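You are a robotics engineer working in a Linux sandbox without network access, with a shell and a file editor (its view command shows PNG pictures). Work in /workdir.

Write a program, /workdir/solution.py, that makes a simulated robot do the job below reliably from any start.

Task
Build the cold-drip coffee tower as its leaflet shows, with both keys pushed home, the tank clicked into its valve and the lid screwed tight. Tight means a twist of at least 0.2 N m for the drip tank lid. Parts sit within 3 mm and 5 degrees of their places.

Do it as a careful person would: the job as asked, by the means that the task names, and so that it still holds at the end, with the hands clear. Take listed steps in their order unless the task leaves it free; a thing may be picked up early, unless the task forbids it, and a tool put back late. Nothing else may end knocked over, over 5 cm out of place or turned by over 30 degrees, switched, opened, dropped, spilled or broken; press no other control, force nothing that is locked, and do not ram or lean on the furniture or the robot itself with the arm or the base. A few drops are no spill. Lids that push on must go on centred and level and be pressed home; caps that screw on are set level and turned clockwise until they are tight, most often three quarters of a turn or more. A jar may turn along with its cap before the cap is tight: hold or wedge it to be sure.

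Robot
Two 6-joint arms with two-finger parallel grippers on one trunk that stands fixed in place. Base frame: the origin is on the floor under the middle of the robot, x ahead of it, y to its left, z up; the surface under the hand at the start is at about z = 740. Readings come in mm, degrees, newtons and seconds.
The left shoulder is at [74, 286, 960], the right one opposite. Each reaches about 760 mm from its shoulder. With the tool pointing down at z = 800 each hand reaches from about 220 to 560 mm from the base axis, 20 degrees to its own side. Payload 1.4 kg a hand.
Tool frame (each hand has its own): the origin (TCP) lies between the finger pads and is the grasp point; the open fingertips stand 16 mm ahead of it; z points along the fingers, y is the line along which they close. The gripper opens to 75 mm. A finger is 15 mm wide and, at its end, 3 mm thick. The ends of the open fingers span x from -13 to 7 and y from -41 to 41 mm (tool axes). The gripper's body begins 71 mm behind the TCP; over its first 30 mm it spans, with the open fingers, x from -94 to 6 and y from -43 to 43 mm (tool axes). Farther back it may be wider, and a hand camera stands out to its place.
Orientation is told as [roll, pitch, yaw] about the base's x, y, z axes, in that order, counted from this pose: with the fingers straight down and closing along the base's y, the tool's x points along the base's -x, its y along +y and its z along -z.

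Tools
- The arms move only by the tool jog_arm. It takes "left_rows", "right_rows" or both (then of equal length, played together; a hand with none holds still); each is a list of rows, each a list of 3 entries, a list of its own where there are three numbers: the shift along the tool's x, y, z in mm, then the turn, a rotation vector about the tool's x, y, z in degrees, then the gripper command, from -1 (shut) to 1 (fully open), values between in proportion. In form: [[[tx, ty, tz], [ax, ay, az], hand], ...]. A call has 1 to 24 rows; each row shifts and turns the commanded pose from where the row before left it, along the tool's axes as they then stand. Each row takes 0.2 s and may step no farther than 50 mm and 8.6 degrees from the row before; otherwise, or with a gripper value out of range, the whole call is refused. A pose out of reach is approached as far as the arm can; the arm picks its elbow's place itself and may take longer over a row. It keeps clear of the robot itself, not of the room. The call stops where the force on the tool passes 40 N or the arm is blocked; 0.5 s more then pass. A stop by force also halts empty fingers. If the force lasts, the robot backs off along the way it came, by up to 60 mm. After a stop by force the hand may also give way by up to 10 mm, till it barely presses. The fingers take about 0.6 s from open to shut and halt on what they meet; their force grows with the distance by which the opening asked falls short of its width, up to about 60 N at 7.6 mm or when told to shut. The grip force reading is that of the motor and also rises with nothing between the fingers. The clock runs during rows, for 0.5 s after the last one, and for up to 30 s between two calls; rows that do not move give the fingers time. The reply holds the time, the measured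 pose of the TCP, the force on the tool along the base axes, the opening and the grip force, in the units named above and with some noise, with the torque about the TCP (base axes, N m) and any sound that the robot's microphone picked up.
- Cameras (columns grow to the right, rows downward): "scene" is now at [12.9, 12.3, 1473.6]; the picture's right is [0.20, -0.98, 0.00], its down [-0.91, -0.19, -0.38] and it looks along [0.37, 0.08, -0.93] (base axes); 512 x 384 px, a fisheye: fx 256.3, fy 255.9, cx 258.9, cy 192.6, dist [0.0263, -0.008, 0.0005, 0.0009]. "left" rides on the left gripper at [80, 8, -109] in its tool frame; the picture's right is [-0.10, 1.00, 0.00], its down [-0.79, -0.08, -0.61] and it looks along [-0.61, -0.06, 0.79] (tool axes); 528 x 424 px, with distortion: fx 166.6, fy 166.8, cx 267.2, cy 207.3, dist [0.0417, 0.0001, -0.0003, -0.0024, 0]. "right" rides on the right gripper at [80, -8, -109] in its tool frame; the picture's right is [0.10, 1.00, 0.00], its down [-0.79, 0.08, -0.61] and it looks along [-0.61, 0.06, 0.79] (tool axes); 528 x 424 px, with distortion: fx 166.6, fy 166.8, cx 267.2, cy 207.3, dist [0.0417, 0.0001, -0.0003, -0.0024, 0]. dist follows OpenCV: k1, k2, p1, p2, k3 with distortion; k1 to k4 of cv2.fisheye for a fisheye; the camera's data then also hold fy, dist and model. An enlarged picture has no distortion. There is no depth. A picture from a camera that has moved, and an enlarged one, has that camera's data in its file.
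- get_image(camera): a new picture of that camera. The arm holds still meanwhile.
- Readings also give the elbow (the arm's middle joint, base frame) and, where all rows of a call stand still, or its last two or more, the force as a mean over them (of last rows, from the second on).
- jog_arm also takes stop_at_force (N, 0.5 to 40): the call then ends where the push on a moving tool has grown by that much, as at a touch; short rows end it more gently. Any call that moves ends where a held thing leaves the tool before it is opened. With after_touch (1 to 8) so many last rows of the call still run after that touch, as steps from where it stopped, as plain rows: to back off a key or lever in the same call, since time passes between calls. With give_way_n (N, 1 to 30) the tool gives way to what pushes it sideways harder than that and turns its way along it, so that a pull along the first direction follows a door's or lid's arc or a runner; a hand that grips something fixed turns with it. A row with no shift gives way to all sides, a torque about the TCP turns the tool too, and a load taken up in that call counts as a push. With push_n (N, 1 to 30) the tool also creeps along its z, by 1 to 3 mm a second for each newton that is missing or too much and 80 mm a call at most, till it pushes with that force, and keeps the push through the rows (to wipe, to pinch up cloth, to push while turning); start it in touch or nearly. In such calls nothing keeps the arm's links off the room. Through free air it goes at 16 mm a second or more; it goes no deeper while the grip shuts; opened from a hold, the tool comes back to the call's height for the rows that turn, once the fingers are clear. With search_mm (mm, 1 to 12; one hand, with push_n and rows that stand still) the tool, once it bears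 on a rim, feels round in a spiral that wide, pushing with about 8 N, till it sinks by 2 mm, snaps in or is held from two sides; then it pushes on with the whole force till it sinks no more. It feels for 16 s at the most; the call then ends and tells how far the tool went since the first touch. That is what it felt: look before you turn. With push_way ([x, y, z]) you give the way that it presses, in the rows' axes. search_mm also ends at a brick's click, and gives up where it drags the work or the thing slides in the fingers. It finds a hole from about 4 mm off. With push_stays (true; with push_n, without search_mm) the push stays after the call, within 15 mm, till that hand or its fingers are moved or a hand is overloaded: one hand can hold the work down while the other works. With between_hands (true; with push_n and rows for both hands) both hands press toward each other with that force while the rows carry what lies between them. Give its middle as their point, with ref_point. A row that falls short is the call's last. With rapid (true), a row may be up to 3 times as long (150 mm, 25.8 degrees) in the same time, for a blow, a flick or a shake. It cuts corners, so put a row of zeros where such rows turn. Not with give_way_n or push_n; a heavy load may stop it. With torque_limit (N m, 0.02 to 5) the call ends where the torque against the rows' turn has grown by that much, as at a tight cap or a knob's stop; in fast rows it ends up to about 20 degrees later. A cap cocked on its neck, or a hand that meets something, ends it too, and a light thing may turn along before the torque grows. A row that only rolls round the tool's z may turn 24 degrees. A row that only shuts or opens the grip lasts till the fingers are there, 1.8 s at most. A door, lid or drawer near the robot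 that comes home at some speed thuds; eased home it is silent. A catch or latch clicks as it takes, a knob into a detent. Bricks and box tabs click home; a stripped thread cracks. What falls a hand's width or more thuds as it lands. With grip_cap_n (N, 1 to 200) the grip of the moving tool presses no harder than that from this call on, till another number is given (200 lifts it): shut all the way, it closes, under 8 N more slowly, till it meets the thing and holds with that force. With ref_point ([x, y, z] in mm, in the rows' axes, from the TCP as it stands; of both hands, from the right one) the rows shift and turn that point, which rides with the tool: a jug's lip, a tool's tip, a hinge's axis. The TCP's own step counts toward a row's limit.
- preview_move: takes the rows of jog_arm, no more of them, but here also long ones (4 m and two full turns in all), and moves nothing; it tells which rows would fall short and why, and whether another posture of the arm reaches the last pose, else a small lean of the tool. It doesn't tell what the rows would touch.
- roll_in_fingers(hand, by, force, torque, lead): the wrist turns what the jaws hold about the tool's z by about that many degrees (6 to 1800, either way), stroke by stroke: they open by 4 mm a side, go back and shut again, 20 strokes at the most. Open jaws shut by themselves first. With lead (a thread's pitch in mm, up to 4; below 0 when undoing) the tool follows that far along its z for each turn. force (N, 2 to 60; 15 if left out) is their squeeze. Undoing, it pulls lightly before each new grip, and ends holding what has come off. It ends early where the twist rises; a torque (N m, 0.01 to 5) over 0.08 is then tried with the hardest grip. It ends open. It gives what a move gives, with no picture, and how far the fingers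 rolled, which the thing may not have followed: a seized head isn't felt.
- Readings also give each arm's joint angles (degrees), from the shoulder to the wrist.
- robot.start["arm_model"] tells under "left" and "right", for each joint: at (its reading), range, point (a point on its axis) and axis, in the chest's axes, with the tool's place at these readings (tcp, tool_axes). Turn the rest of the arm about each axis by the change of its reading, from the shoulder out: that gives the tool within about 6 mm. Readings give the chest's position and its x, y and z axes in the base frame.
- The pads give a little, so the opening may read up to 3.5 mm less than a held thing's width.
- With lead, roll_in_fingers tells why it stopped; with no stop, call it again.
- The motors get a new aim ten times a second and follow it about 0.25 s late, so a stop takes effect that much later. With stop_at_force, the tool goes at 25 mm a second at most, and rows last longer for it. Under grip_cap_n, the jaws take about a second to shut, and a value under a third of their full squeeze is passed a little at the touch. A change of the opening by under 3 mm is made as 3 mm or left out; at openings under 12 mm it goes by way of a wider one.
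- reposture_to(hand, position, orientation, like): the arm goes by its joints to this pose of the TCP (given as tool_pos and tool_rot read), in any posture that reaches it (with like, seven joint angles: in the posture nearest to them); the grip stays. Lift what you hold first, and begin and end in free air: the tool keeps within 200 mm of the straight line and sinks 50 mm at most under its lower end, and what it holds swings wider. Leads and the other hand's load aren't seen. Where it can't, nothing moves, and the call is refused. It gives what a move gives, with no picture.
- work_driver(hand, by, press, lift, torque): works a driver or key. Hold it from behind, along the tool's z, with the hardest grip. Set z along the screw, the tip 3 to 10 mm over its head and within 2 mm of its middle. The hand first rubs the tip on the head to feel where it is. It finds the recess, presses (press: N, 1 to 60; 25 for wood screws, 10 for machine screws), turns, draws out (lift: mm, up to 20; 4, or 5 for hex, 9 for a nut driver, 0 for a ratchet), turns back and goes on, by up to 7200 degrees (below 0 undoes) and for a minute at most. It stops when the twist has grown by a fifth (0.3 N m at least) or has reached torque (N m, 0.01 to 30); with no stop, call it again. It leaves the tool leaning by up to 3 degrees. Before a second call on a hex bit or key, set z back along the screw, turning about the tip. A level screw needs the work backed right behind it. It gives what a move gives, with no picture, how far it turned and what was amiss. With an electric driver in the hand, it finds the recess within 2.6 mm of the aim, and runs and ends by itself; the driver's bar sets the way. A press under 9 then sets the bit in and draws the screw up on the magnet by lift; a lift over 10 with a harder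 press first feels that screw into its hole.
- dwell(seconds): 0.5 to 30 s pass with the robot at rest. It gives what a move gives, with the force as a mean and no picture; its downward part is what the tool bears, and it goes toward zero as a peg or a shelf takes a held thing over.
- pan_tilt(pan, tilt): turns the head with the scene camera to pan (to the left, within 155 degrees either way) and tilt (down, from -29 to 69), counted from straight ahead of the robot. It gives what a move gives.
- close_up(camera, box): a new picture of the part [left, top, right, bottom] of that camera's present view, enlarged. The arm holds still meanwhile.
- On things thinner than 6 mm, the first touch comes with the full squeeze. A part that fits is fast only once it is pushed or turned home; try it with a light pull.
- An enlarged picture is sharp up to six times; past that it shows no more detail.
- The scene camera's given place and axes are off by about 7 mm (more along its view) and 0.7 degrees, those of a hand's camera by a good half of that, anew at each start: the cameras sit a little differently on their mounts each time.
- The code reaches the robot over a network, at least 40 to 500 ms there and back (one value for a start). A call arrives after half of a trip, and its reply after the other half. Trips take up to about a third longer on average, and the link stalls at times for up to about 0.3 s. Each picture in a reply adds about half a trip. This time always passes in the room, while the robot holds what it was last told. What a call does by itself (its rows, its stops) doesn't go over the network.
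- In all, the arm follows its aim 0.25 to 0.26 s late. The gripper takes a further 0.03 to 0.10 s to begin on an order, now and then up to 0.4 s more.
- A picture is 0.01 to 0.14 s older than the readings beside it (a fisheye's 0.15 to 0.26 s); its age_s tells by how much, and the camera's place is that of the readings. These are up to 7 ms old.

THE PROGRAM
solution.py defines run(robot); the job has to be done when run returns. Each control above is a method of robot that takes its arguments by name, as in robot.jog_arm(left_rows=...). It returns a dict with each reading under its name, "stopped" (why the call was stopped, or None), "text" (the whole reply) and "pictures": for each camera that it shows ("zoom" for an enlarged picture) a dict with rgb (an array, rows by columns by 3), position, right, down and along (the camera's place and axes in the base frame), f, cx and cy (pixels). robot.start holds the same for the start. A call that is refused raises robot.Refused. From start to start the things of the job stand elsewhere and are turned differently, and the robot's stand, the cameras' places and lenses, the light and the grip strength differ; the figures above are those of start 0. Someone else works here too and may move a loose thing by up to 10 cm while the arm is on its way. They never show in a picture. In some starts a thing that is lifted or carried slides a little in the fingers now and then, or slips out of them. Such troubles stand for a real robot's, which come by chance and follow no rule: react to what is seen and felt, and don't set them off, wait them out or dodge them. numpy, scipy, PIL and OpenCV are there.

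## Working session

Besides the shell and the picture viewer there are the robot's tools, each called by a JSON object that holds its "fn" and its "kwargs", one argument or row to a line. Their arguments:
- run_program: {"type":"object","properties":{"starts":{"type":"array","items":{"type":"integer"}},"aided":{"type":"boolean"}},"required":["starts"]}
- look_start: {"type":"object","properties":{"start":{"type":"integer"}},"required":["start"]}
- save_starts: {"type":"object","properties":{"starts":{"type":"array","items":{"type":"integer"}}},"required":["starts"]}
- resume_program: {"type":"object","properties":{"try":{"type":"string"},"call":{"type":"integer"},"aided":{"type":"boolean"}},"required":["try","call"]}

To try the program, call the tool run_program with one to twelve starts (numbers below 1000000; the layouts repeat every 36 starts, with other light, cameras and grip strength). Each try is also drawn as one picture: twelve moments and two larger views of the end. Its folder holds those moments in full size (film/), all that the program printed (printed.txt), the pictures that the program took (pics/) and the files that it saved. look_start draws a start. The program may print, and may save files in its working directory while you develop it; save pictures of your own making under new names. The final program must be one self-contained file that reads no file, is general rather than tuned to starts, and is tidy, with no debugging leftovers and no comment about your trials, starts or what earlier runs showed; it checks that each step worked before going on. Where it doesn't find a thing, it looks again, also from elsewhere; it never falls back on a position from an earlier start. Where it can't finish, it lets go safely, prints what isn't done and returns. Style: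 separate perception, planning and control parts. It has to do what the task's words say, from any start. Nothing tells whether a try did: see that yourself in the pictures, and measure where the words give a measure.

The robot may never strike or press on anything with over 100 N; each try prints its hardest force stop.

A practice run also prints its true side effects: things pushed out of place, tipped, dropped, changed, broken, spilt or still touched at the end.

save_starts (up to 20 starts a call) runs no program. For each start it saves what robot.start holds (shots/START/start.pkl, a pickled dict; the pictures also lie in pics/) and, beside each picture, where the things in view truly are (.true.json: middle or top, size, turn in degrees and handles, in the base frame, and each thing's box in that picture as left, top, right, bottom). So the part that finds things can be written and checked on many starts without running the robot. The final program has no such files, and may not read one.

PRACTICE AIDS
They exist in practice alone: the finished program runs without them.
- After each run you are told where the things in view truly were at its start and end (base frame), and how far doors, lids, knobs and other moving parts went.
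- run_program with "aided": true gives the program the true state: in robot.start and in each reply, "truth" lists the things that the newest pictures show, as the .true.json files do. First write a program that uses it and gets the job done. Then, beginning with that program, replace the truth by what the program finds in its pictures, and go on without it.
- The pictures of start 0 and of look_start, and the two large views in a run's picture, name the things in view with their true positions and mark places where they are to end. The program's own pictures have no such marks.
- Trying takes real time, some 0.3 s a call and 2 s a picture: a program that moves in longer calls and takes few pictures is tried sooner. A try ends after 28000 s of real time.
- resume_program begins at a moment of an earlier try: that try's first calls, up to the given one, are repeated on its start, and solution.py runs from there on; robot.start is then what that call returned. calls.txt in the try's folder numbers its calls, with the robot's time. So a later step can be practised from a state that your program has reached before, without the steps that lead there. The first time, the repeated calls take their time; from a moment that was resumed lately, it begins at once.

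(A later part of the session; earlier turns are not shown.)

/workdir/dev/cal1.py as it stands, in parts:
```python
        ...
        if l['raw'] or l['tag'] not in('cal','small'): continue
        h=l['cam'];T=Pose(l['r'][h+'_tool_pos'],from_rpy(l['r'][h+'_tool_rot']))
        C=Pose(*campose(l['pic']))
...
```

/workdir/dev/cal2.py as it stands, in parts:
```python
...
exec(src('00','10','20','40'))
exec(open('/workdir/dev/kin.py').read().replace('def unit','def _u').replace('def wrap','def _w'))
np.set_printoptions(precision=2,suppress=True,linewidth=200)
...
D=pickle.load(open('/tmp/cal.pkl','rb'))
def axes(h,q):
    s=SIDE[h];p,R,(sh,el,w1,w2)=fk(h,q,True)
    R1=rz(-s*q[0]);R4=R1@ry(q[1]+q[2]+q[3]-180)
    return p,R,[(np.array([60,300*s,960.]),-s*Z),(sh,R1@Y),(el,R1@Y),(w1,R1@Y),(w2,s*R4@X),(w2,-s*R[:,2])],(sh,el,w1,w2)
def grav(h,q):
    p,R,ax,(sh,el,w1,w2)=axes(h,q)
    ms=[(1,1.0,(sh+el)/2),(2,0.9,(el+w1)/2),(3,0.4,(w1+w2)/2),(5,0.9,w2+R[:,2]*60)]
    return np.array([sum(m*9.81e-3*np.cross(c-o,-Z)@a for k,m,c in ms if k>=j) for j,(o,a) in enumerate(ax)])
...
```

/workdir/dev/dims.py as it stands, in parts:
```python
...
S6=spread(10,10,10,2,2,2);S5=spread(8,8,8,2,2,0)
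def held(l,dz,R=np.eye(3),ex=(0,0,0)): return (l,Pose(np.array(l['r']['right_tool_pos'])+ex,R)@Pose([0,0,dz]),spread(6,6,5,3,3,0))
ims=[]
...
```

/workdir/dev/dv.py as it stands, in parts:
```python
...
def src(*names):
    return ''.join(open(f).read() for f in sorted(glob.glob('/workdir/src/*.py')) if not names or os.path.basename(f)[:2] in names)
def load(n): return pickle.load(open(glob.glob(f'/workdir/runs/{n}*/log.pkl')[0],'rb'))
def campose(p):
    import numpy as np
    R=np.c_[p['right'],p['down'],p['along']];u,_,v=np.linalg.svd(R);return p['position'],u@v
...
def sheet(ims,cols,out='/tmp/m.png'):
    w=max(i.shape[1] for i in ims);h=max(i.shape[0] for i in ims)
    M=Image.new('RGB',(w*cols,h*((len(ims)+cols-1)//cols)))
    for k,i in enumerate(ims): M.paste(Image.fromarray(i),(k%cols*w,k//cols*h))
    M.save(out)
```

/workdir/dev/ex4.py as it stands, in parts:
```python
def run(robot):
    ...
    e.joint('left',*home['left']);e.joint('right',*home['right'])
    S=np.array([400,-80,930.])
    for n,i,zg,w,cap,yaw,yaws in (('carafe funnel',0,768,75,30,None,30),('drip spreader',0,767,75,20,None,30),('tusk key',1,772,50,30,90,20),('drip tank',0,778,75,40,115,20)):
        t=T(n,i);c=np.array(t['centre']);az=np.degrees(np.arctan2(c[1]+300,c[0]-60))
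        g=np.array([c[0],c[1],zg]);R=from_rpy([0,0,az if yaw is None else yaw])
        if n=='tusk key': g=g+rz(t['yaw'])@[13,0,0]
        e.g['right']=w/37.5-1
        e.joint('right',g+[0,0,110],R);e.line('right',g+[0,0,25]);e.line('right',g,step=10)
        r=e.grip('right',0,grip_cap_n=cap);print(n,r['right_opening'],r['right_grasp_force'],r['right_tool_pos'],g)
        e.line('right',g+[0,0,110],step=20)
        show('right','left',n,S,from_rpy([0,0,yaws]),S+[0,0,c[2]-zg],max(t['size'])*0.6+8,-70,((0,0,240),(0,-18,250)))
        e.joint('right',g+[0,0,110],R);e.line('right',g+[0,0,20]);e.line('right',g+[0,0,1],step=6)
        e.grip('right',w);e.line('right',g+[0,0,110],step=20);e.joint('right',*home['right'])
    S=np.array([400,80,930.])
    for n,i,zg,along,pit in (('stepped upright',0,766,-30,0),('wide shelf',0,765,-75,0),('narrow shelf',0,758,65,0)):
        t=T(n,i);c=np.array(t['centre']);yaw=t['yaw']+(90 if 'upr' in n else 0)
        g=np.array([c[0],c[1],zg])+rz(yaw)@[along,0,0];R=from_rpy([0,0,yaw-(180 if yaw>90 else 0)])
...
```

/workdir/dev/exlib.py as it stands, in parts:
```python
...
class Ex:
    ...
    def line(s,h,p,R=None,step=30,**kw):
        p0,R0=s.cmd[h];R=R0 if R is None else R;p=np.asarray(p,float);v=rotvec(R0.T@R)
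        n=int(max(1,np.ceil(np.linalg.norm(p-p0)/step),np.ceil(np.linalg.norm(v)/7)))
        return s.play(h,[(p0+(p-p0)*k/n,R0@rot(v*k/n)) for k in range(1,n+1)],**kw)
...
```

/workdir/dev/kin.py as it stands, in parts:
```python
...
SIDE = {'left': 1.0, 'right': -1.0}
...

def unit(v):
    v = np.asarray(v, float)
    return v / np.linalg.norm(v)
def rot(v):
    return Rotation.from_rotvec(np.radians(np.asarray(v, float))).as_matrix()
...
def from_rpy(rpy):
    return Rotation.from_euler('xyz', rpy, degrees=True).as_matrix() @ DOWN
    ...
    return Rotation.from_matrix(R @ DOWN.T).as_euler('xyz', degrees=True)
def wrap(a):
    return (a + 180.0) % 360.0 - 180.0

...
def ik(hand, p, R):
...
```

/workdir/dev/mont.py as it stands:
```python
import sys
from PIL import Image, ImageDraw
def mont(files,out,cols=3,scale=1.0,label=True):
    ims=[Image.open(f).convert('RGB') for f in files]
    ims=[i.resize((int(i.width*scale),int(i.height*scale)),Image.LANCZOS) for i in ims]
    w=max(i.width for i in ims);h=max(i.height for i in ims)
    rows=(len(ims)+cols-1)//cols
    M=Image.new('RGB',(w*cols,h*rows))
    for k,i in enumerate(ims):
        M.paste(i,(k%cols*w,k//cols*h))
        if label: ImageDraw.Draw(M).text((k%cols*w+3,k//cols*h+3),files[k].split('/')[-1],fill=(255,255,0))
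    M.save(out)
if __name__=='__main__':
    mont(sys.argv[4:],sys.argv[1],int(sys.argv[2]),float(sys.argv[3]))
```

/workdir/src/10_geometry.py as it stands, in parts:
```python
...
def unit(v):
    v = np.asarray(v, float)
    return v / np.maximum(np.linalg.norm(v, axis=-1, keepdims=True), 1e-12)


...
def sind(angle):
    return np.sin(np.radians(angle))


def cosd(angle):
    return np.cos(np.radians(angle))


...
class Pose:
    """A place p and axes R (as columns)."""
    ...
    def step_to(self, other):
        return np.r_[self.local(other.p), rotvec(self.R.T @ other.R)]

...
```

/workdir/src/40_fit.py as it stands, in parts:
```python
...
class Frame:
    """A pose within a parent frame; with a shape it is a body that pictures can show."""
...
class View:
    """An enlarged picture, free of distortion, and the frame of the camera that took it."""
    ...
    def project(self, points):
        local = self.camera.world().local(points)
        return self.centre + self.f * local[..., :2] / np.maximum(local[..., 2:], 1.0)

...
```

```bash
cd /workdir && cat > dev/cal3.py <<'EOF'
exec(open('/workdir/dev/cal2.py').read().split('for st in D:')[0])
SC=np.array([.5,.5,.5,.1,.1,.1])
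def prep(st,h):
    allr=[r for r in D[st] if r['h']==h]
    for i,r in enumerate(allr):
        r['q']=ik(h,*r['T']);r['g']=grav(h,r['q'])
        r['dir']=np.zeros(6) if i==0 else np.clip(allr[i-1]['dir']+(r['q']-allr[i-1]['q'])/0.15,-1,1)
    return [r for r in allr if r['s']>0.8]
def cols(h,r):
    p,R,ax,_=axes(h,r['q']);c={}
    tw=lambda o,a:np.r_[R.T@np.cross(np.radians(a),p-o),R.T@a]
    tr=lambda a:np.r_[R.T@a,0,0,0]
    for j,(o,a) in enumerate(ax):
        c[f'q{j+1}']=tw(o,a);c[f'g{j+1}']=tw(o,a)*r['g'][j];c[f'l{j+1}']=tw(o,a)*r['dir'][j];c[f't{j+1}']=np.r_[0,0,0,R.T@a]
        c[f's{j+1}']=tw(o,a)*sind(r['q'][j]);c[f'c{j+1}']=tw(o,a)*cosd(r['q'][j])
    for k,n in enumerate('xyz'):
        c['b'+n]=tr(np.eye(3)[k]);c['B'+n]=tw(np.array([420,50,740.]),np.eye(3)[k]);c['c'+n]=np.eye(6)[k];c['C'+n]=np.eye(6)[3+k]
    c['rad']=tr(np.cross(ax[1][1],Z));c['lat']=tr(ax[1][1]);c['up']=tr(unit(ax[2][0]-ax[1][0]));c['fo']=tr(unit(ax[3][0]-ax[2][0]));c['wr']=tr(unit(ax[4][0]-ax[3][0]))
    return c
def fit(st,h,names,show=True):
    Rr=prep(st,h);A=[];b=[]
    for r in Rr:
        c=cols(h,r);T=Pose(*r['T']);W=Pose(*r['W'])
        S=np.diag([8,8,8,3,3,3.]);C=S@r['cov']@S+np.diag([.15,.15,.15,.02,.02,.02])**2
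        Lw=np.linalg.cholesky(np.linalg.inv(C)).T
        A.append(Lw@np.array([c[n] for n in names]).T);b.append(Lw@T.step_to(W))
    A=np.vstack(A);b=np.concatenate(b);H=np.linalg.inv(A.T@A+np.eye(len(names))*.002);x=H@A.T@b
    if show: print(st,h[0],'chi %.2f'%np.sqrt(((A@x-b)**2).mean()),' '.join(f'{n}={v:.2f}' for n,v in zip(names,x)))
    return np.sqrt(((A@x-b)**2).mean())
core='q1 q2 q3 q4 q5 q6 cx cy cz Cx Cy l1 l5'.split()
if __name__=='__main__':
  for ex in ('','bx by bz','bx by bz g2 g3 g4 g5','t4 t5 g2 g3 g4 g5','rad lat g2 g3 g4 g5', 'bx by bz Bx By g2 g3 g4 g5 l2 l3 l4 l6'):
    print(ex)
    for st in D:
        for h in SIDE: fit(st,h,core+ex.split())
EOF
python3 dev/cal3.py
```

```text
0 l chi 8.31 q1=-0.52 q2=0.88 q3=-0.74 q4=2.23 q5=1.59 q6=1.03 cx=-4.33 cy=-0.92 cz=-3.17 Cx=-0.13 Cy=0.35 l1=-0.22 l5=-0.03
0 r chi 3.24 q1=0.15 q2=0.17 q3=0.33 q4=-0.84 q5=0.58 q6=0.15 cx=-0.65 cy=0.17 cz=2.97 Cx=-0.20 Cy=-0.22 l1=-0.11 l5=-0.03
7 l chi 3.49 q1=0.43 q2=-0.36 q3=0.69 q4=-1.37 q5=0.29 q6=-1.53 cx=0.47 cy=5.00 cz=-2.27 Cx=0.24 Cy=-0.15 l1=-0.11 l5=-0.02
7 r chi 6.71 q1=0.89 q2=0.06 q3=-0.23 q4=-1.89 q5=0.10 q6=-2.96 cx=9.49 cy=-1.98 cz=-8.95 Cx=0.62 Cy=-0.31 l1=-0.10 l5=-0.18
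9 l chi 9.60 q1=1.17 q2=-1.24 q3=2.00 q4=-4.16 q5=0.24 q6=-0.44 cx=-2.07 cy=3.55 cz=6.55 Cx=-0.16 Cy=-0.52 l1=-0.04 l5=-0.05
9 r chi 3.72 q1=0.45 q2=0.23 q3=0.36 q4=-0.78 q5=1.16 q6=2.01 cx=7.35 cy=0.58 cz=-5.30 Cx=0.26 Cy=-0.32 l1=-0.10 l5=-0.09
bx by bz
0 l chi 2.89 q1=0.40 q2=0.05 q3=0.94 q4=2.32 q5=1.67 q6=1.73 cx=-1.45 cy=1.06 cz=-6.76 Cx=0.06 Cy=-0.13 l1=-0.14 l5=-0.02 bx=15.07 by=-1.41 bz=-0.03
0 r chi 3.23 q1=0.21 q2=0.07 q3=0.29 q4=-0.73 q5=0.58 q6=0.20 cx=-0.64 cy=0.19 cz=2.81 Cx=-0.18 Cy=-0.24 l1=-0.12 l5=-0.03 bx=0.58 by=-0.17 bz=-1.00
7 l chi 2.17 q1=-0.42 q2=-0.18 q3=0.26 q4=-1.24 q5=0.37 q6=-2.15 cx=0.05 cy=5.30 cz=-1.35 Cx=0.40 Cy=-0.18 l1=-0.12 l5=-0.05 bx=-5.09 by=-4.82 bz=-0.08
7 r chi 2.50 q1=0.33 q2=0.72 q3=-0.53 q4=-3.14 q5=0.00 q6=-3.28 cx=4.72 cy=-3.70 cz=-8.03 Cx=0.26 Cy=0.50 l1=-0.14 l5=-0.03 bx=-12.23 by=-4.13 bz=1.24
9 l chi 1.88 q1=0.09 q2=0.12 q3=0.31 q4=-4.73 q5=0.17 q6=-1.25 cx=-6.03 cy=1.98 cz=10.58 Cx=-0.33 Cy=0.17 l1=-0.13 l5=-0.03 bx=-17.59 by=-0.01 bz=3.87
9 r chi 3.13 q1=0.26 q2=0.45 q3=0.22 q4=-1.19 q5=1.05 q6=1.87 cx=6.03 cy=0.71 cz=-4.81 Cx=0.26 Cy=-0.03 l1=-0.11 l5=-0.04 bx=-3.68 by=-1.78 bz=0.25
bx by bz g2 g3 g4 g5
0 l chi 2.64 q1=0.44 q2=-1.03 q3=2.14 q4=2.71 q5=1.66 q6=1.77 cx=-1.43 cy=1.17 cz=-5.72 Cx=0.04 Cy=-0.21 l1=-0.13 l5=-0.01 bx=16.62 by=-2.03 bz=-2.12 g2=0.08 g3=-0.26 g4=0.62 g5=0.78
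0 r chi 2.49 q1=0.36 q2=-0.63 q3=-0.53 q4=-0.84 q5=0.83 q6=0.35 cx=0.02 cy=-0.20 cz=3.82 Cx=-0.29 Cy=-0.27 l1=-0.11 l5=-0.07 bx=0.98 by=0.25 bz=-0.43 g2=0.07 g3=0.21 g4=0.36 g5=-0.43
7 l chi 1.88 q1=-0.35 q2=-0.70 q3=1.29 q4=-1.15 q5=0.35 q6=-2.08 cx=0.33 cy=5.23 cz=0.46 Cx=0.36 Cy=-0.29 l1=-0.11 l5=-0.05 bx=-4.42 by=-4.50 bz=0.38 g2=0.05 g3=-0.23 g4=0.65 g5=0.55
7 r chi 2.21 q1=0.40 q2=-0.23 q3=-1.06 q4=-3.06 q5=0.06 q6=-3.23 cx=4.82 cy=-3.93 cz=-7.38 Cx=0.24 Cy=0.43 l1=-0.13 l5=-0.03 bx=-11.13 by=-3.32 bz=-0.06 g2=0.06 g3=0.18 g4=0.13 g5=0.28
9 l chi 1.67 q1=0.11 q2=-0.62 q3=1.12 q4=-4.49 q5=0.14 q6=-1.24 cx=-5.87 cy=2.03 cz=12.01 Cx=-0.34 Cy=0.04 l1=-0.12 l5=-0.02 bx=-16.51 by=-0.28 bz=3.26 g2=0.05 g3=-0.17 g4=0.47 g5=0.86
9 r chi 2.73 q1=0.41 q2=-0.47 q3=-1.16 q4=-1.02 q5=1.17 q6=2.00 cx=6.40 cy=0.39 cz=-3.39 Cx=0.20 Cy=-0.09 l1=-0.10 l5=-0.05 bx=-2.68 by=-1.68 bz=-0.85 g2=0.06 g3=0.33 g4=0.08 g5=0.13
t4 t5 g2 g3 g4 g5
0 l chi 6.04 q1=-0.84 q2=1.23 q3=-0.42 q4=1.51 q5=0.39 q6=0.88 cx=-1.91 cy=0.74 cz=-1.52 Cx=0.41 Cy=-0.10 l1=-0.23 l5=-0.12 t4=1.57 t5=1.67 g2=-0.07 g3=-0.12 g4=1.05 g5=-0.63
0 r chi 2.37 q1=0.13 q2=-0.82 q3=0.02 q4=-1.31 q5=0.15 q6=0.14 cx=0.38 cy=-0.45 cz=4.27 Cx=-0.50 Cy=-0.42 l1=-0.11 l5=-0.06 t4=0.42 t5=0.90 g2=0.07 g3=0.15 g4=0.43 g5=-0.20
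7 l chi 2.76 q1=0.14 q2=-1.25 q3=1.71 q4=-0.93 q5=-0.47 q6=-1.78 cx=0.43 cy=4.80 cz=0.53 Cx=0.28 Cy=-0.25 l1=-0.11 l5=-0.03 t4=-0.19 t5=0.84 g2=0.09 g3=-0.29 g4=0.74 g5=0.92
7 r chi 3.79 q1=0.77 q2=-1.25 q3=0.95 q4=-1.68 q5=-0.71 q6=-3.01 cx=5.78 cy=-3.62 cz=-9.47 Cx=0.31 Cy=0.27 l1=-0.08 l5=-0.08 t4=-1.61 t5=0.96 g2=0.13 g3=-0.05 g4=-0.12 g5=0.56
9 l chi 6.25 q1=0.98 q2=-4.06 q3=3.89 q4=-3.88 q5=-0.10 q6=-0.70 cx=-4.77 cy=2.12 cz=8.83 Cx=-0.43 Cy=-0.18 l1=-0.02 l5=0.04 t4=-0.85 t5=0.14 g2=0.27 g3=-0.24 g4=0.04 g5=2.29
9 r chi 2.62 q1=0.13 q2=-1.18 q3=0.85 q4=-1.19 q5=-0.04 q6=1.77 cx=6.87 cy=-0.07 cz=-4.05 Cx=-0.06 Cy=-0.40 l1=-0.09 l5=-0.05 t4=0.07 t5=1.44 g2=0.11 g3=0.06 g4=0.20 g5=0.84
rad lat g2 g3 g4 g5
0 l chi 6.16 q1=-0.57 q2=-1.96 q3=4.12 q4=2.64 q5=1.81 q6=1.07 cx=-1.98 cy=0.55 cz=-1.36 Cx=0.24 Cy=-0.05 l1=-0.23 l5=-0.11 rad=15.59 lat=-1.60 g2=0.12 g3=-0.60 g4=1.28 g5=-0.72
0 r chi 2.43 q1=0.16 q2=-0.11 q3=-1.06 q4=-0.90 q5=0.98 q6=0.21 cx=-0.15 cy=-0.30 cz=3.07 Cx=-0.43 Cy=-0.23 l1=-0.11 l5=-0.06 rad=-0.46 lat=1.94 g2=0.04 g3=0.29 g4=0.12 g5=-0.79
7 l chi 2.57 q1=0.07 q2=0.97 q3=-1.41 q4=-0.91 q5=0.33 q6=-1.81 cx=0.24 cy=4.96 cz=-0.66 Cx=0.32 Cy=-0.20 l1=-0.11 l5=-0.04 rad=-6.70 lat=-2.82 g2=-0.04 g3=0.08 g4=0.32 g5=0.55
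7 r chi 3.63 q1=0.71 q2=1.05 q3=-2.19 q4=-2.97 q5=0.09 q6=-3.05 cx=5.50 cy=-3.28 cz=-10.04 Cx=0.40 Cy=0.30 l1=-0.07 l5=-0.05 rad=-11.88 lat=2.33 g2=0.00 g3=0.28 g4=-0.25 g5=0.40
9 l chi 5.74 q1=0.90 q2=0.87 q3=-2.00 q4=-4.30 q5=0.03 q6=-0.72 cx=-5.21 cy=2.34 cz=7.14 Cx=-0.42 Cy=-0.11 l1=-0.02 l5=0.04 rad=-17.44 lat=-1.07 g2=-0.02 g3=0.30 g4=-0.44 g5=1.95
9 r chi 2.72 q1=0.16 q2=0.26 q3=-1.35 q4=-1.04 q5=1.27 q6=1.80 cx=6.21 cy=0.40 cz=-5.05 Cx=0.08 Cy=-0.16 l1=-0.09 l5=-0.05 rad=-3.99 lat=2.98 g2=0.03 g3=0.32 g4=-0.12 g5=0.10
bx by bz Bx By g2 g3 g4 g5 l2 l3 l4 l6
0 l chi 1.56 q1=0.26 q2=0.70 q3=0.29 q4=2.64 q5=1.48 q6=1.80 cx=-1.92 cy=0.95 cz=-4.53 Cx=0.07 Cy=0.02 l1=-0.14 l5=-0.06 bx=17.17 by=-2.03 bz=6.35 Bx=-0.04 By=-1.38 g2=0.05 g3=0.02 g4=0.51 g5=1.00 l2=-0.04 l3=0.00 l4=-0.00 l6=-0.03
0 r chi 1.05 q1=0.28 q2=0.45 q3=-0.03 q4=-0.67 q5=0.49 q6=0.45 cx=-0.76 cy=-0.70 cz=2.83 Cx=-0.38 Cy=-0.29 l1=-0.12 l5=-0.05 bx=3.33 by=0.06 bz=3.61 Bx=-0.13 By=-1.37 g2=0.05 g3=0.02 g4=0.41 g5=0.26 l2=-0.02 l3=-0.01 l4=-0.03 l6=-0.01
7 l chi 1.36 q1=-0.43 q2=0.51 q3=-0.06 q4=-1.11 q5=0.19 q6=-2.08 cx=-0.25 cy=5.05 cz=0.88 Cx=0.34 Cy=-0.16 l1=-0.12 l5=-0.06 bx=-3.49 by=-4.31 bz=5.66 Bx=-0.05 By=-0.97 g2=0.03 g3=-0.03 g4=0.55 g5=0.91 l2=-0.03 l3=-0.00 l4=-0.00 l6=-0.04
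7 r chi 1.40 q1=0.32 q2=0.70 q3=-1.08 q4=-2.96 q5=-0.13 q6=-3.16 cx=4.39 cy=-4.21 cz=-6.99 Cx=0.13 Cy=0.49 l1=-0.14 l5=-0.04 bx=-10.52 by=-3.97 bz=3.13 Bx=-0.05 By=-0.92 g2=0.03 g3=0.09 g4=0.19 g5=0.45 l2=-0.01 l3=-0.00 l4=-0.02 l6=-0.02
9 l chi 1.26 q1=0.05 q2=0.15 q3=0.29 q4=-4.49 q5=0.05 q6=-1.22 cx=-6.18 cy=2.05 cz=12.26 Cx=-0.30 Cy=0.18 l1=-0.13 l5=-0.05 bx=-15.87 by=-0.16 bz=6.52 Bx=0.03 By=-0.66 g2=0.04 g3=-0.04 g4=0.40 g5=0.85 l2=-0.01 l3=-0.02 l4=-0.01 l6=-0.04
9 r chi 1.37 q1=0.27 q2=0.75 q3=-0.99 q4=-0.96 q5=0.82 q6=2.11 cx=6.08 cy=-0.19 cz=-3.56 Cx=0.06 Cy=-0.12 l1=-0.11 l5=-0.04 bx=-1.38 by=-2.17 bz=3.78 Bx=-0.12 By=-1.23 g2=0.03 g3=0.19 g4=0.12 g5=0.60 l2=-0.02 l3=-0.01 l4=-0.02 l6=-0.01
```

```bash
cd /workdir && cat > /tmp/a.py <<'EOF'
import sys;sys.path.insert(0,'/workdir/dev')
from dv import *
ims=[]
for st in (0,7,9):
    L=pickle.load(open(f'/workdir/runs/010_start{st}/log.pkl','rb'))
    for l in L:
        if l['tag']=='fing' and not l['raw']: ims.append(l['pic']['rgb']);print(l['box'],l['pic']['f'],l['pic']['cx'],l['pic']['cy'])
sheet(ims,3)
EOF
python3 /tmp/a.py
```

```text
[169, 146, 366, 343] 366.5 262.4 133.9
[169, 147, 364, 342] 370.3 264.5 133.0
[171, 147, 367, 343] 368.5 259.2 132.4
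[165, 144, 361, 340] 368.3 272.0 138.9
[171, 146, 367, 342] 368.3 259.2 134.6
[164, 143, 361, 340] 366.5 272.9 140.3
```

View /tmp/m.png

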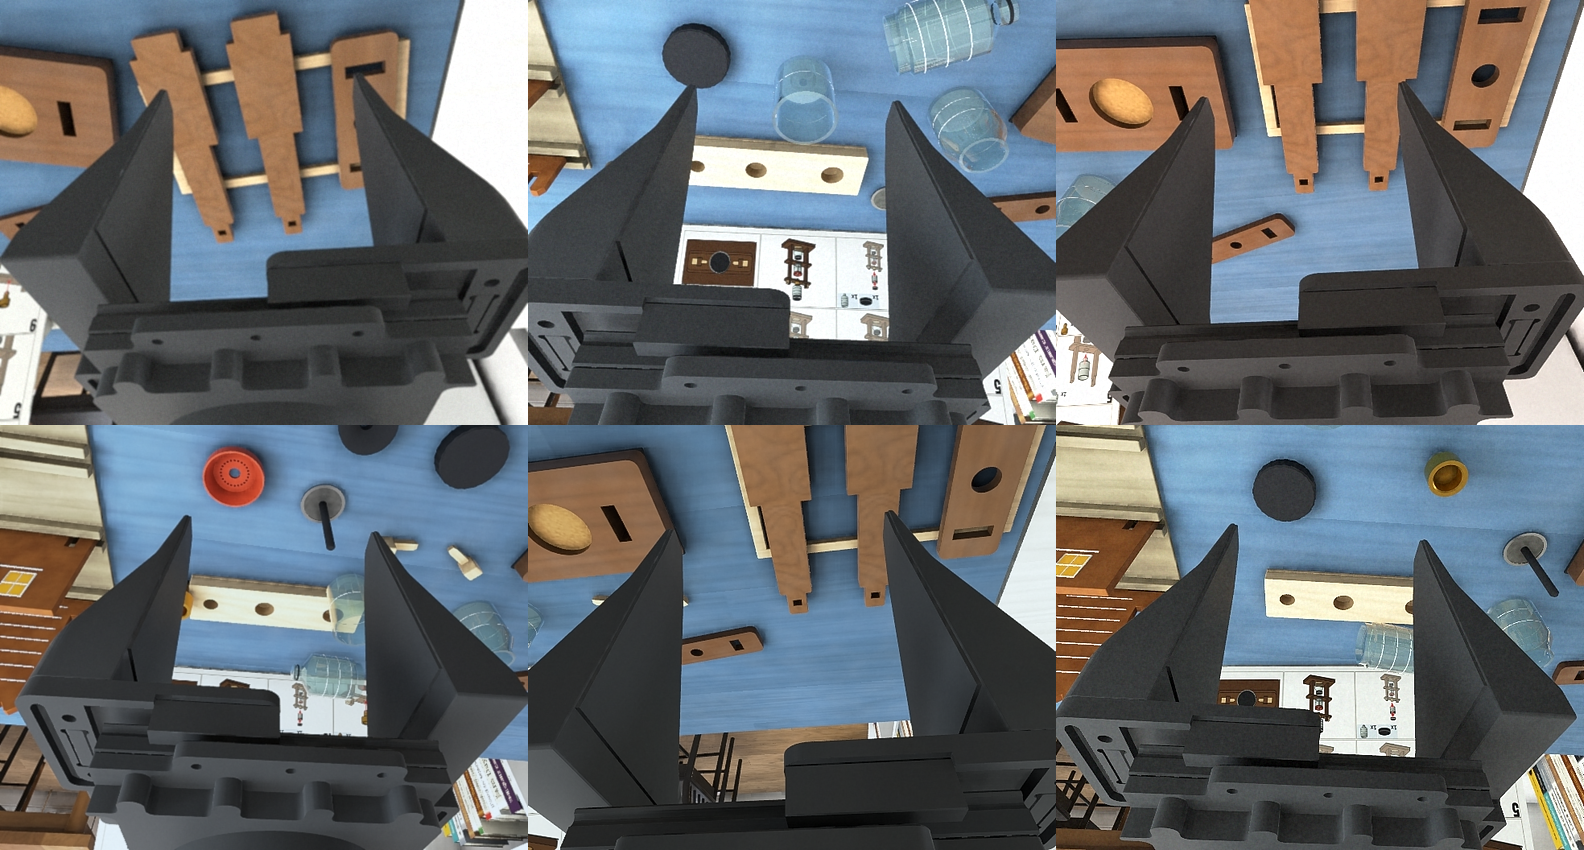

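```bash
cd /workdir && ls runs/002_start0/pics runs/003_start0/pics runs/004_start0/pics; cat runs/003_start0/calls.txt | cut -c1-150 | head -30
```

```text
runs/002_start0/pics:
000_left.json
000_left.png
000_right.json
000_right.png
000_scene.json
000_scene.png
002_scene.json
002_scene.png
003_zoom.json
003_zoom.png
004_zoom.json
004_zoom.png
005_zoom.json
005_zoom.png
006_zoom.json
006_zoom.png

runs/003_start0/pics:
000_left.json
000_left.png
000_right.json
000_right.png
000_scene.json
000_scene.png

runs/004_start0/pics:
000_left.json
000_left.png
000_right.json
000_right.png
000_scene.json
000_scene.png
006_scene.json
006_scene.png
007_zoom.json
007_zoom.png
008_zoom.json
008_zoom.png
009_zoom.json
009_zoom.png
010_zoom.json
010_zoom.png
011_zoom.json
011_zoom.png
013_scene.json
013_scene.png
014_zoom.json
014_zoom.png
015_zoom.json
015_zoom.png
016_zoom.json
016_zoom.pngcat: runs/003_start0/calls.txt: No such file or directory
```

```bash
cd /workdir && python3 dev/mont.py /tmp/m.png 3 1.0 runs/004_start0/pics/0{07,08,09,10,11,14}_zoom.png
```

```text
(no output)
```

View /tmp/m.png

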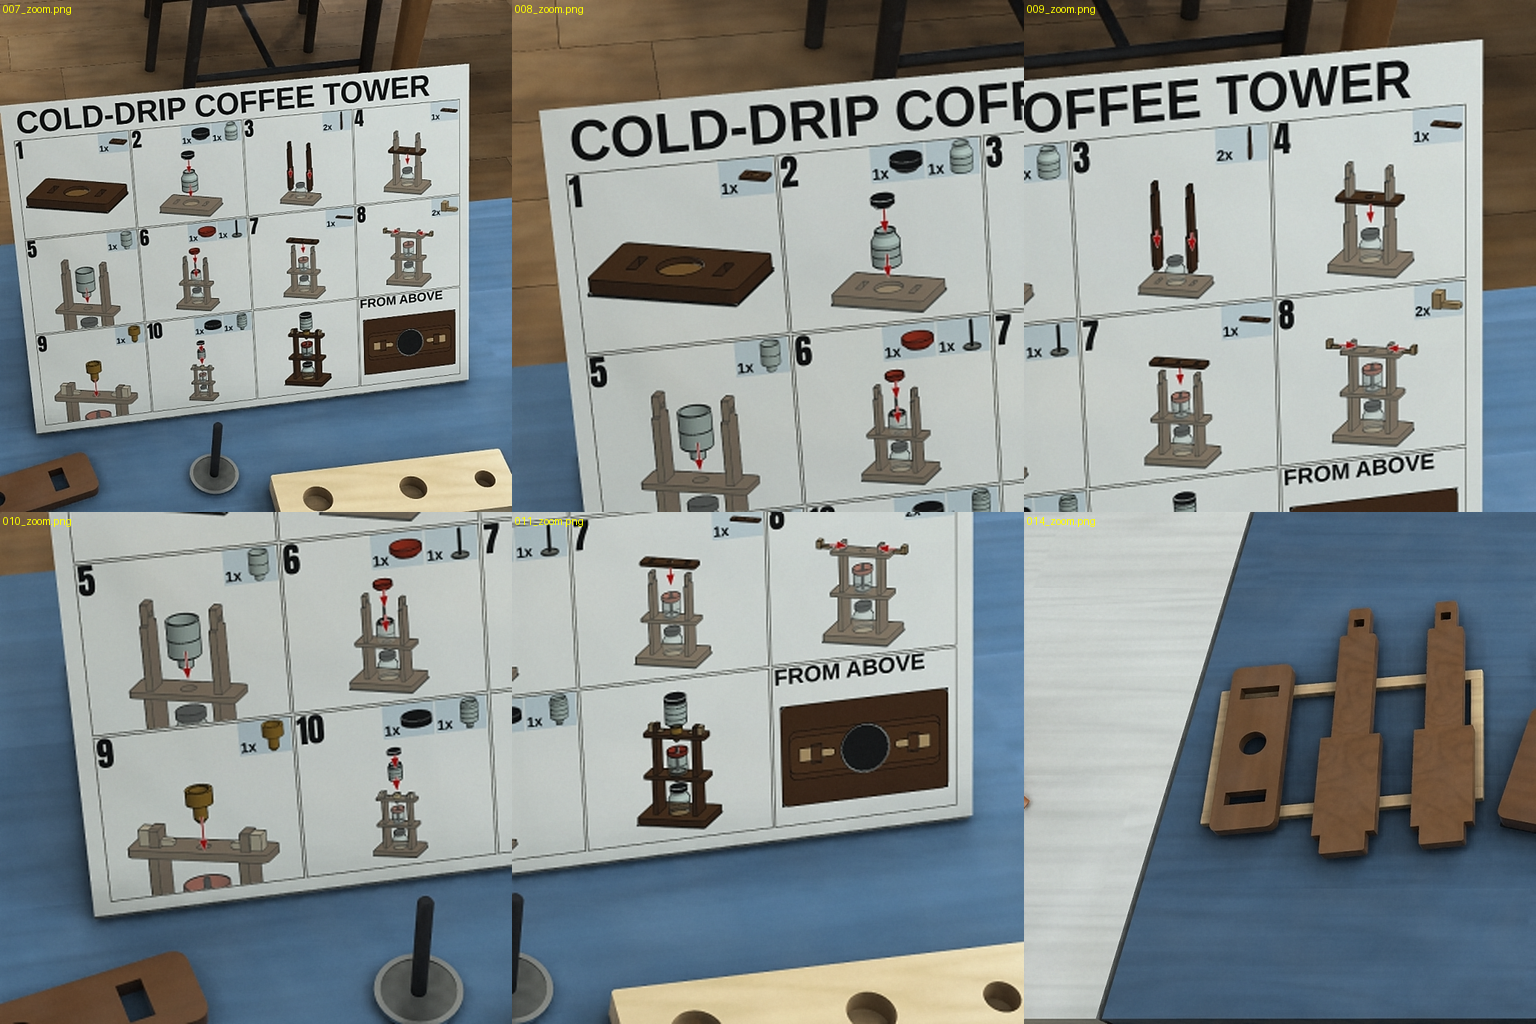

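```bash
cd /workdir && cat > dev/fing.py <<'EOF'
exec(open('/workdir/dev/cal3.py').read().split("if __name__")[0])
CAL={(0,'left'):[-1.92,.95,-4.53,.07,.02],(0,'right'):[-.76,-.7,2.83,-.38,-.29],(7,'left'):[-.25,5.05,.88,.34,-.16],(7,'right'):[4.39,-4.21,-6.99,.13,.49],(9,'left'):[-6.18,2.05,12.26,-.3,.18],(9,'right'):[6.08,-.19,-3.56,.06,-.12]}
V={}
for st in (0,7,9):
    L=pickle.load(open(f'/workdir/runs/010_start{st}/log.pkl','rb'))
    for l in L:
        if l['tag']=='fing' and not l['raw']:
            h=l['cam'];T=Pose(l['r'][h+'_tool_pos'],from_rpy(l['r'][h+'_tool_rot']));C=T.inv()@Pose(*campose(l['pic']))
            c=CAL[st,h];V[st,h]=View(l['pic'],Frame(Pose(c[:3],rot(c[3:]+[0]))@C))
def ortho(v,P):
    uv=np.float32(v.project(P));return cv2.remap(np.uint8(255*(v.rgb/255.)**0.6),uv[...,0],uv[...,1],cv2.INTER_CUBIC)
def grid(im,a0,b0,s):
    for k in range(-200,200,10):
        u=int((k-a0)*s);w=int((k-b0)*s)
        cv2.line(im,(u,0),(u,im.shape[0]),(255,0,0) if k==0 else (255,255,0),1);cv2.line(im,(0,w),(im.shape[1],w),(255,0,0) if k==0 else (255,255,0),1)
        cv2.putText(im,str(k),(u+1,10),0,.33,(255,255,255));cv2.putText(im,str(k),(1,w-1),0,.33,(255,255,255))
    return im
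if __name__=='__main__':
    s=4;ims=[]
    for key,side in (((7,'left'),-1),((7,'right'),1),((9,'left'),1)):
        xs,zs=np.meshgrid(np.arange(-100,20,1/s),np.arange(-85,25,1/s))
        ims.append(grid(ortho(V[key],np.dstack([xs,np.full_like(xs,side*37.5),zs])),-100,-85,s))
    for key,side in (((7,'left'),-1),((7,'right'),1),((9,'right'),-1)):
        ys,zs=np.meshgrid(np.arange(-20,100,1/s),np.arange(-85,25,1/s))
        ims.append(grid(ortho(V[key],np.dstack([np.full_like(ys,6.),side*ys,zs])),-20,-85,s))
    sheet(ims,3)
EOF
python3 dev/fing.py
```

```text
(no output)
```

View /tmp/m.png

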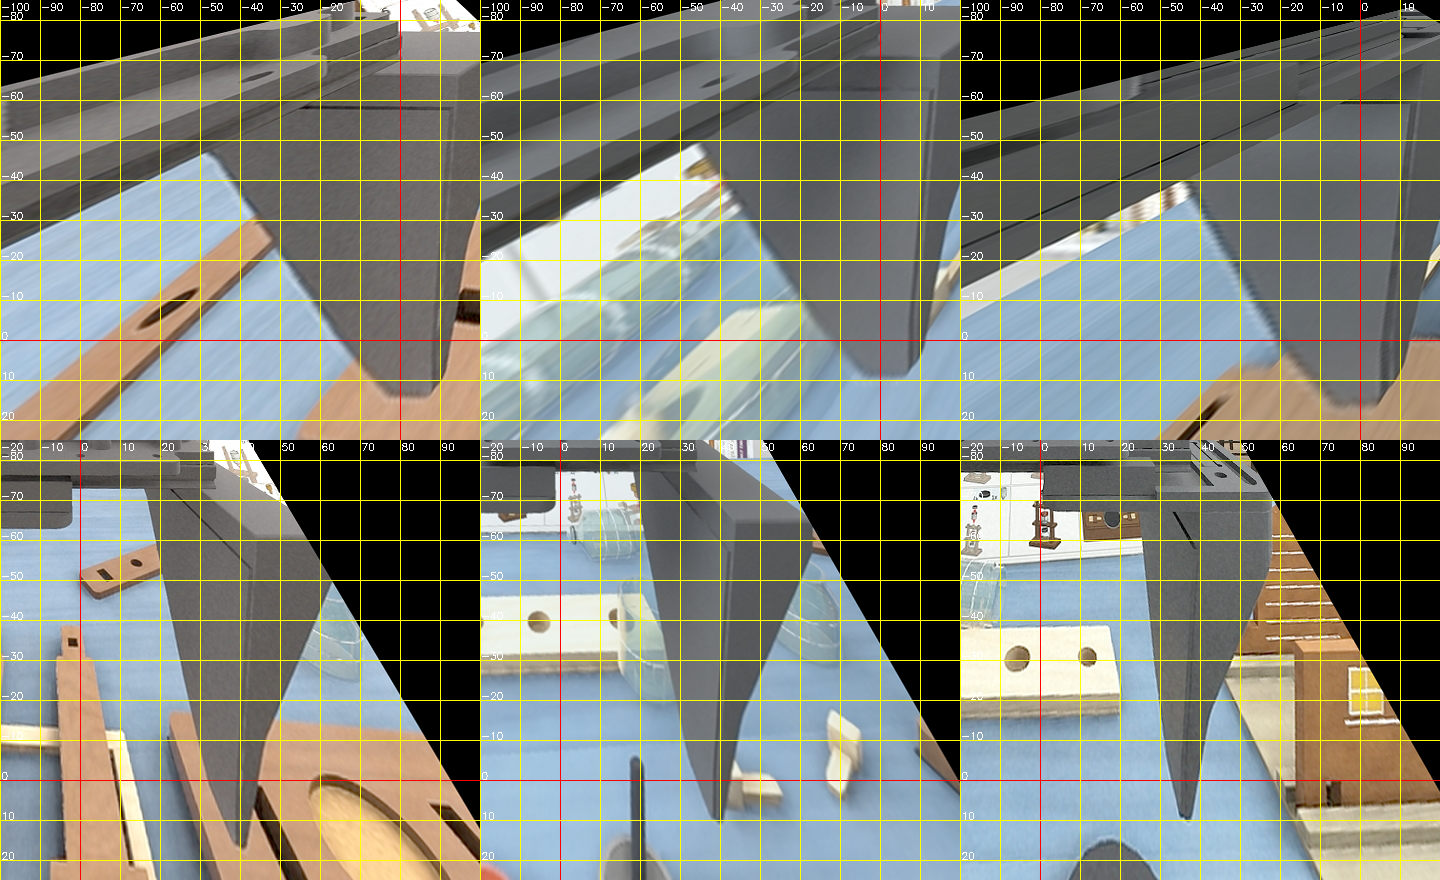

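```bash
cd /workdir && cat > /tmp/a.py <<'EOF'
import sys;sys.path.insert(0,'/workdir/dev')
from dv import *
exec(src('00','10','20','40'))
exec(open('/workdir/dev/kin.py').read().replace('def unit','def _u').replace('def wrap','def _w'))
L=load('008');ims=[]
for i in (1,2,4,5,7,8):
    l=L[i];print(i,l['cam'],l['tag'],l['raw'],l['r']['right_tool_pos'],l['r']['right_tool_rot'],l['r']['right_opening'],l['pic']['f']);ims.append(np.uint8(255*(l['pic']['rgb']/255.)**.6))
sheet(ims,3)
EOF
python3 /tmp/a.py
```

```text
1 left grip False [400.2, -100.5, 960.2] [0.1, -0.3, 20.0] 74.9 569.5
2 left grip False [400.2, -100.5, 960.2] [0.1, -0.3, 20.0] 74.9 1150.5
4 left grip False [401.0, -100.9, 957.8] [0.6, 0.2, 109.6] 74.9 569.5
5 left grip False [401.0, -100.9, 957.8] [0.6, 0.2, 109.6] 74.9 1150.5
7 left grip False [398.9, -98.2, 958.3] [-0.2, -0.1, -69.7] 74.9 569.5
8 left grip False [398.9, -98.2, 958.3] [-0.2, -0.1, -69.7] 74.9 1150.5
```

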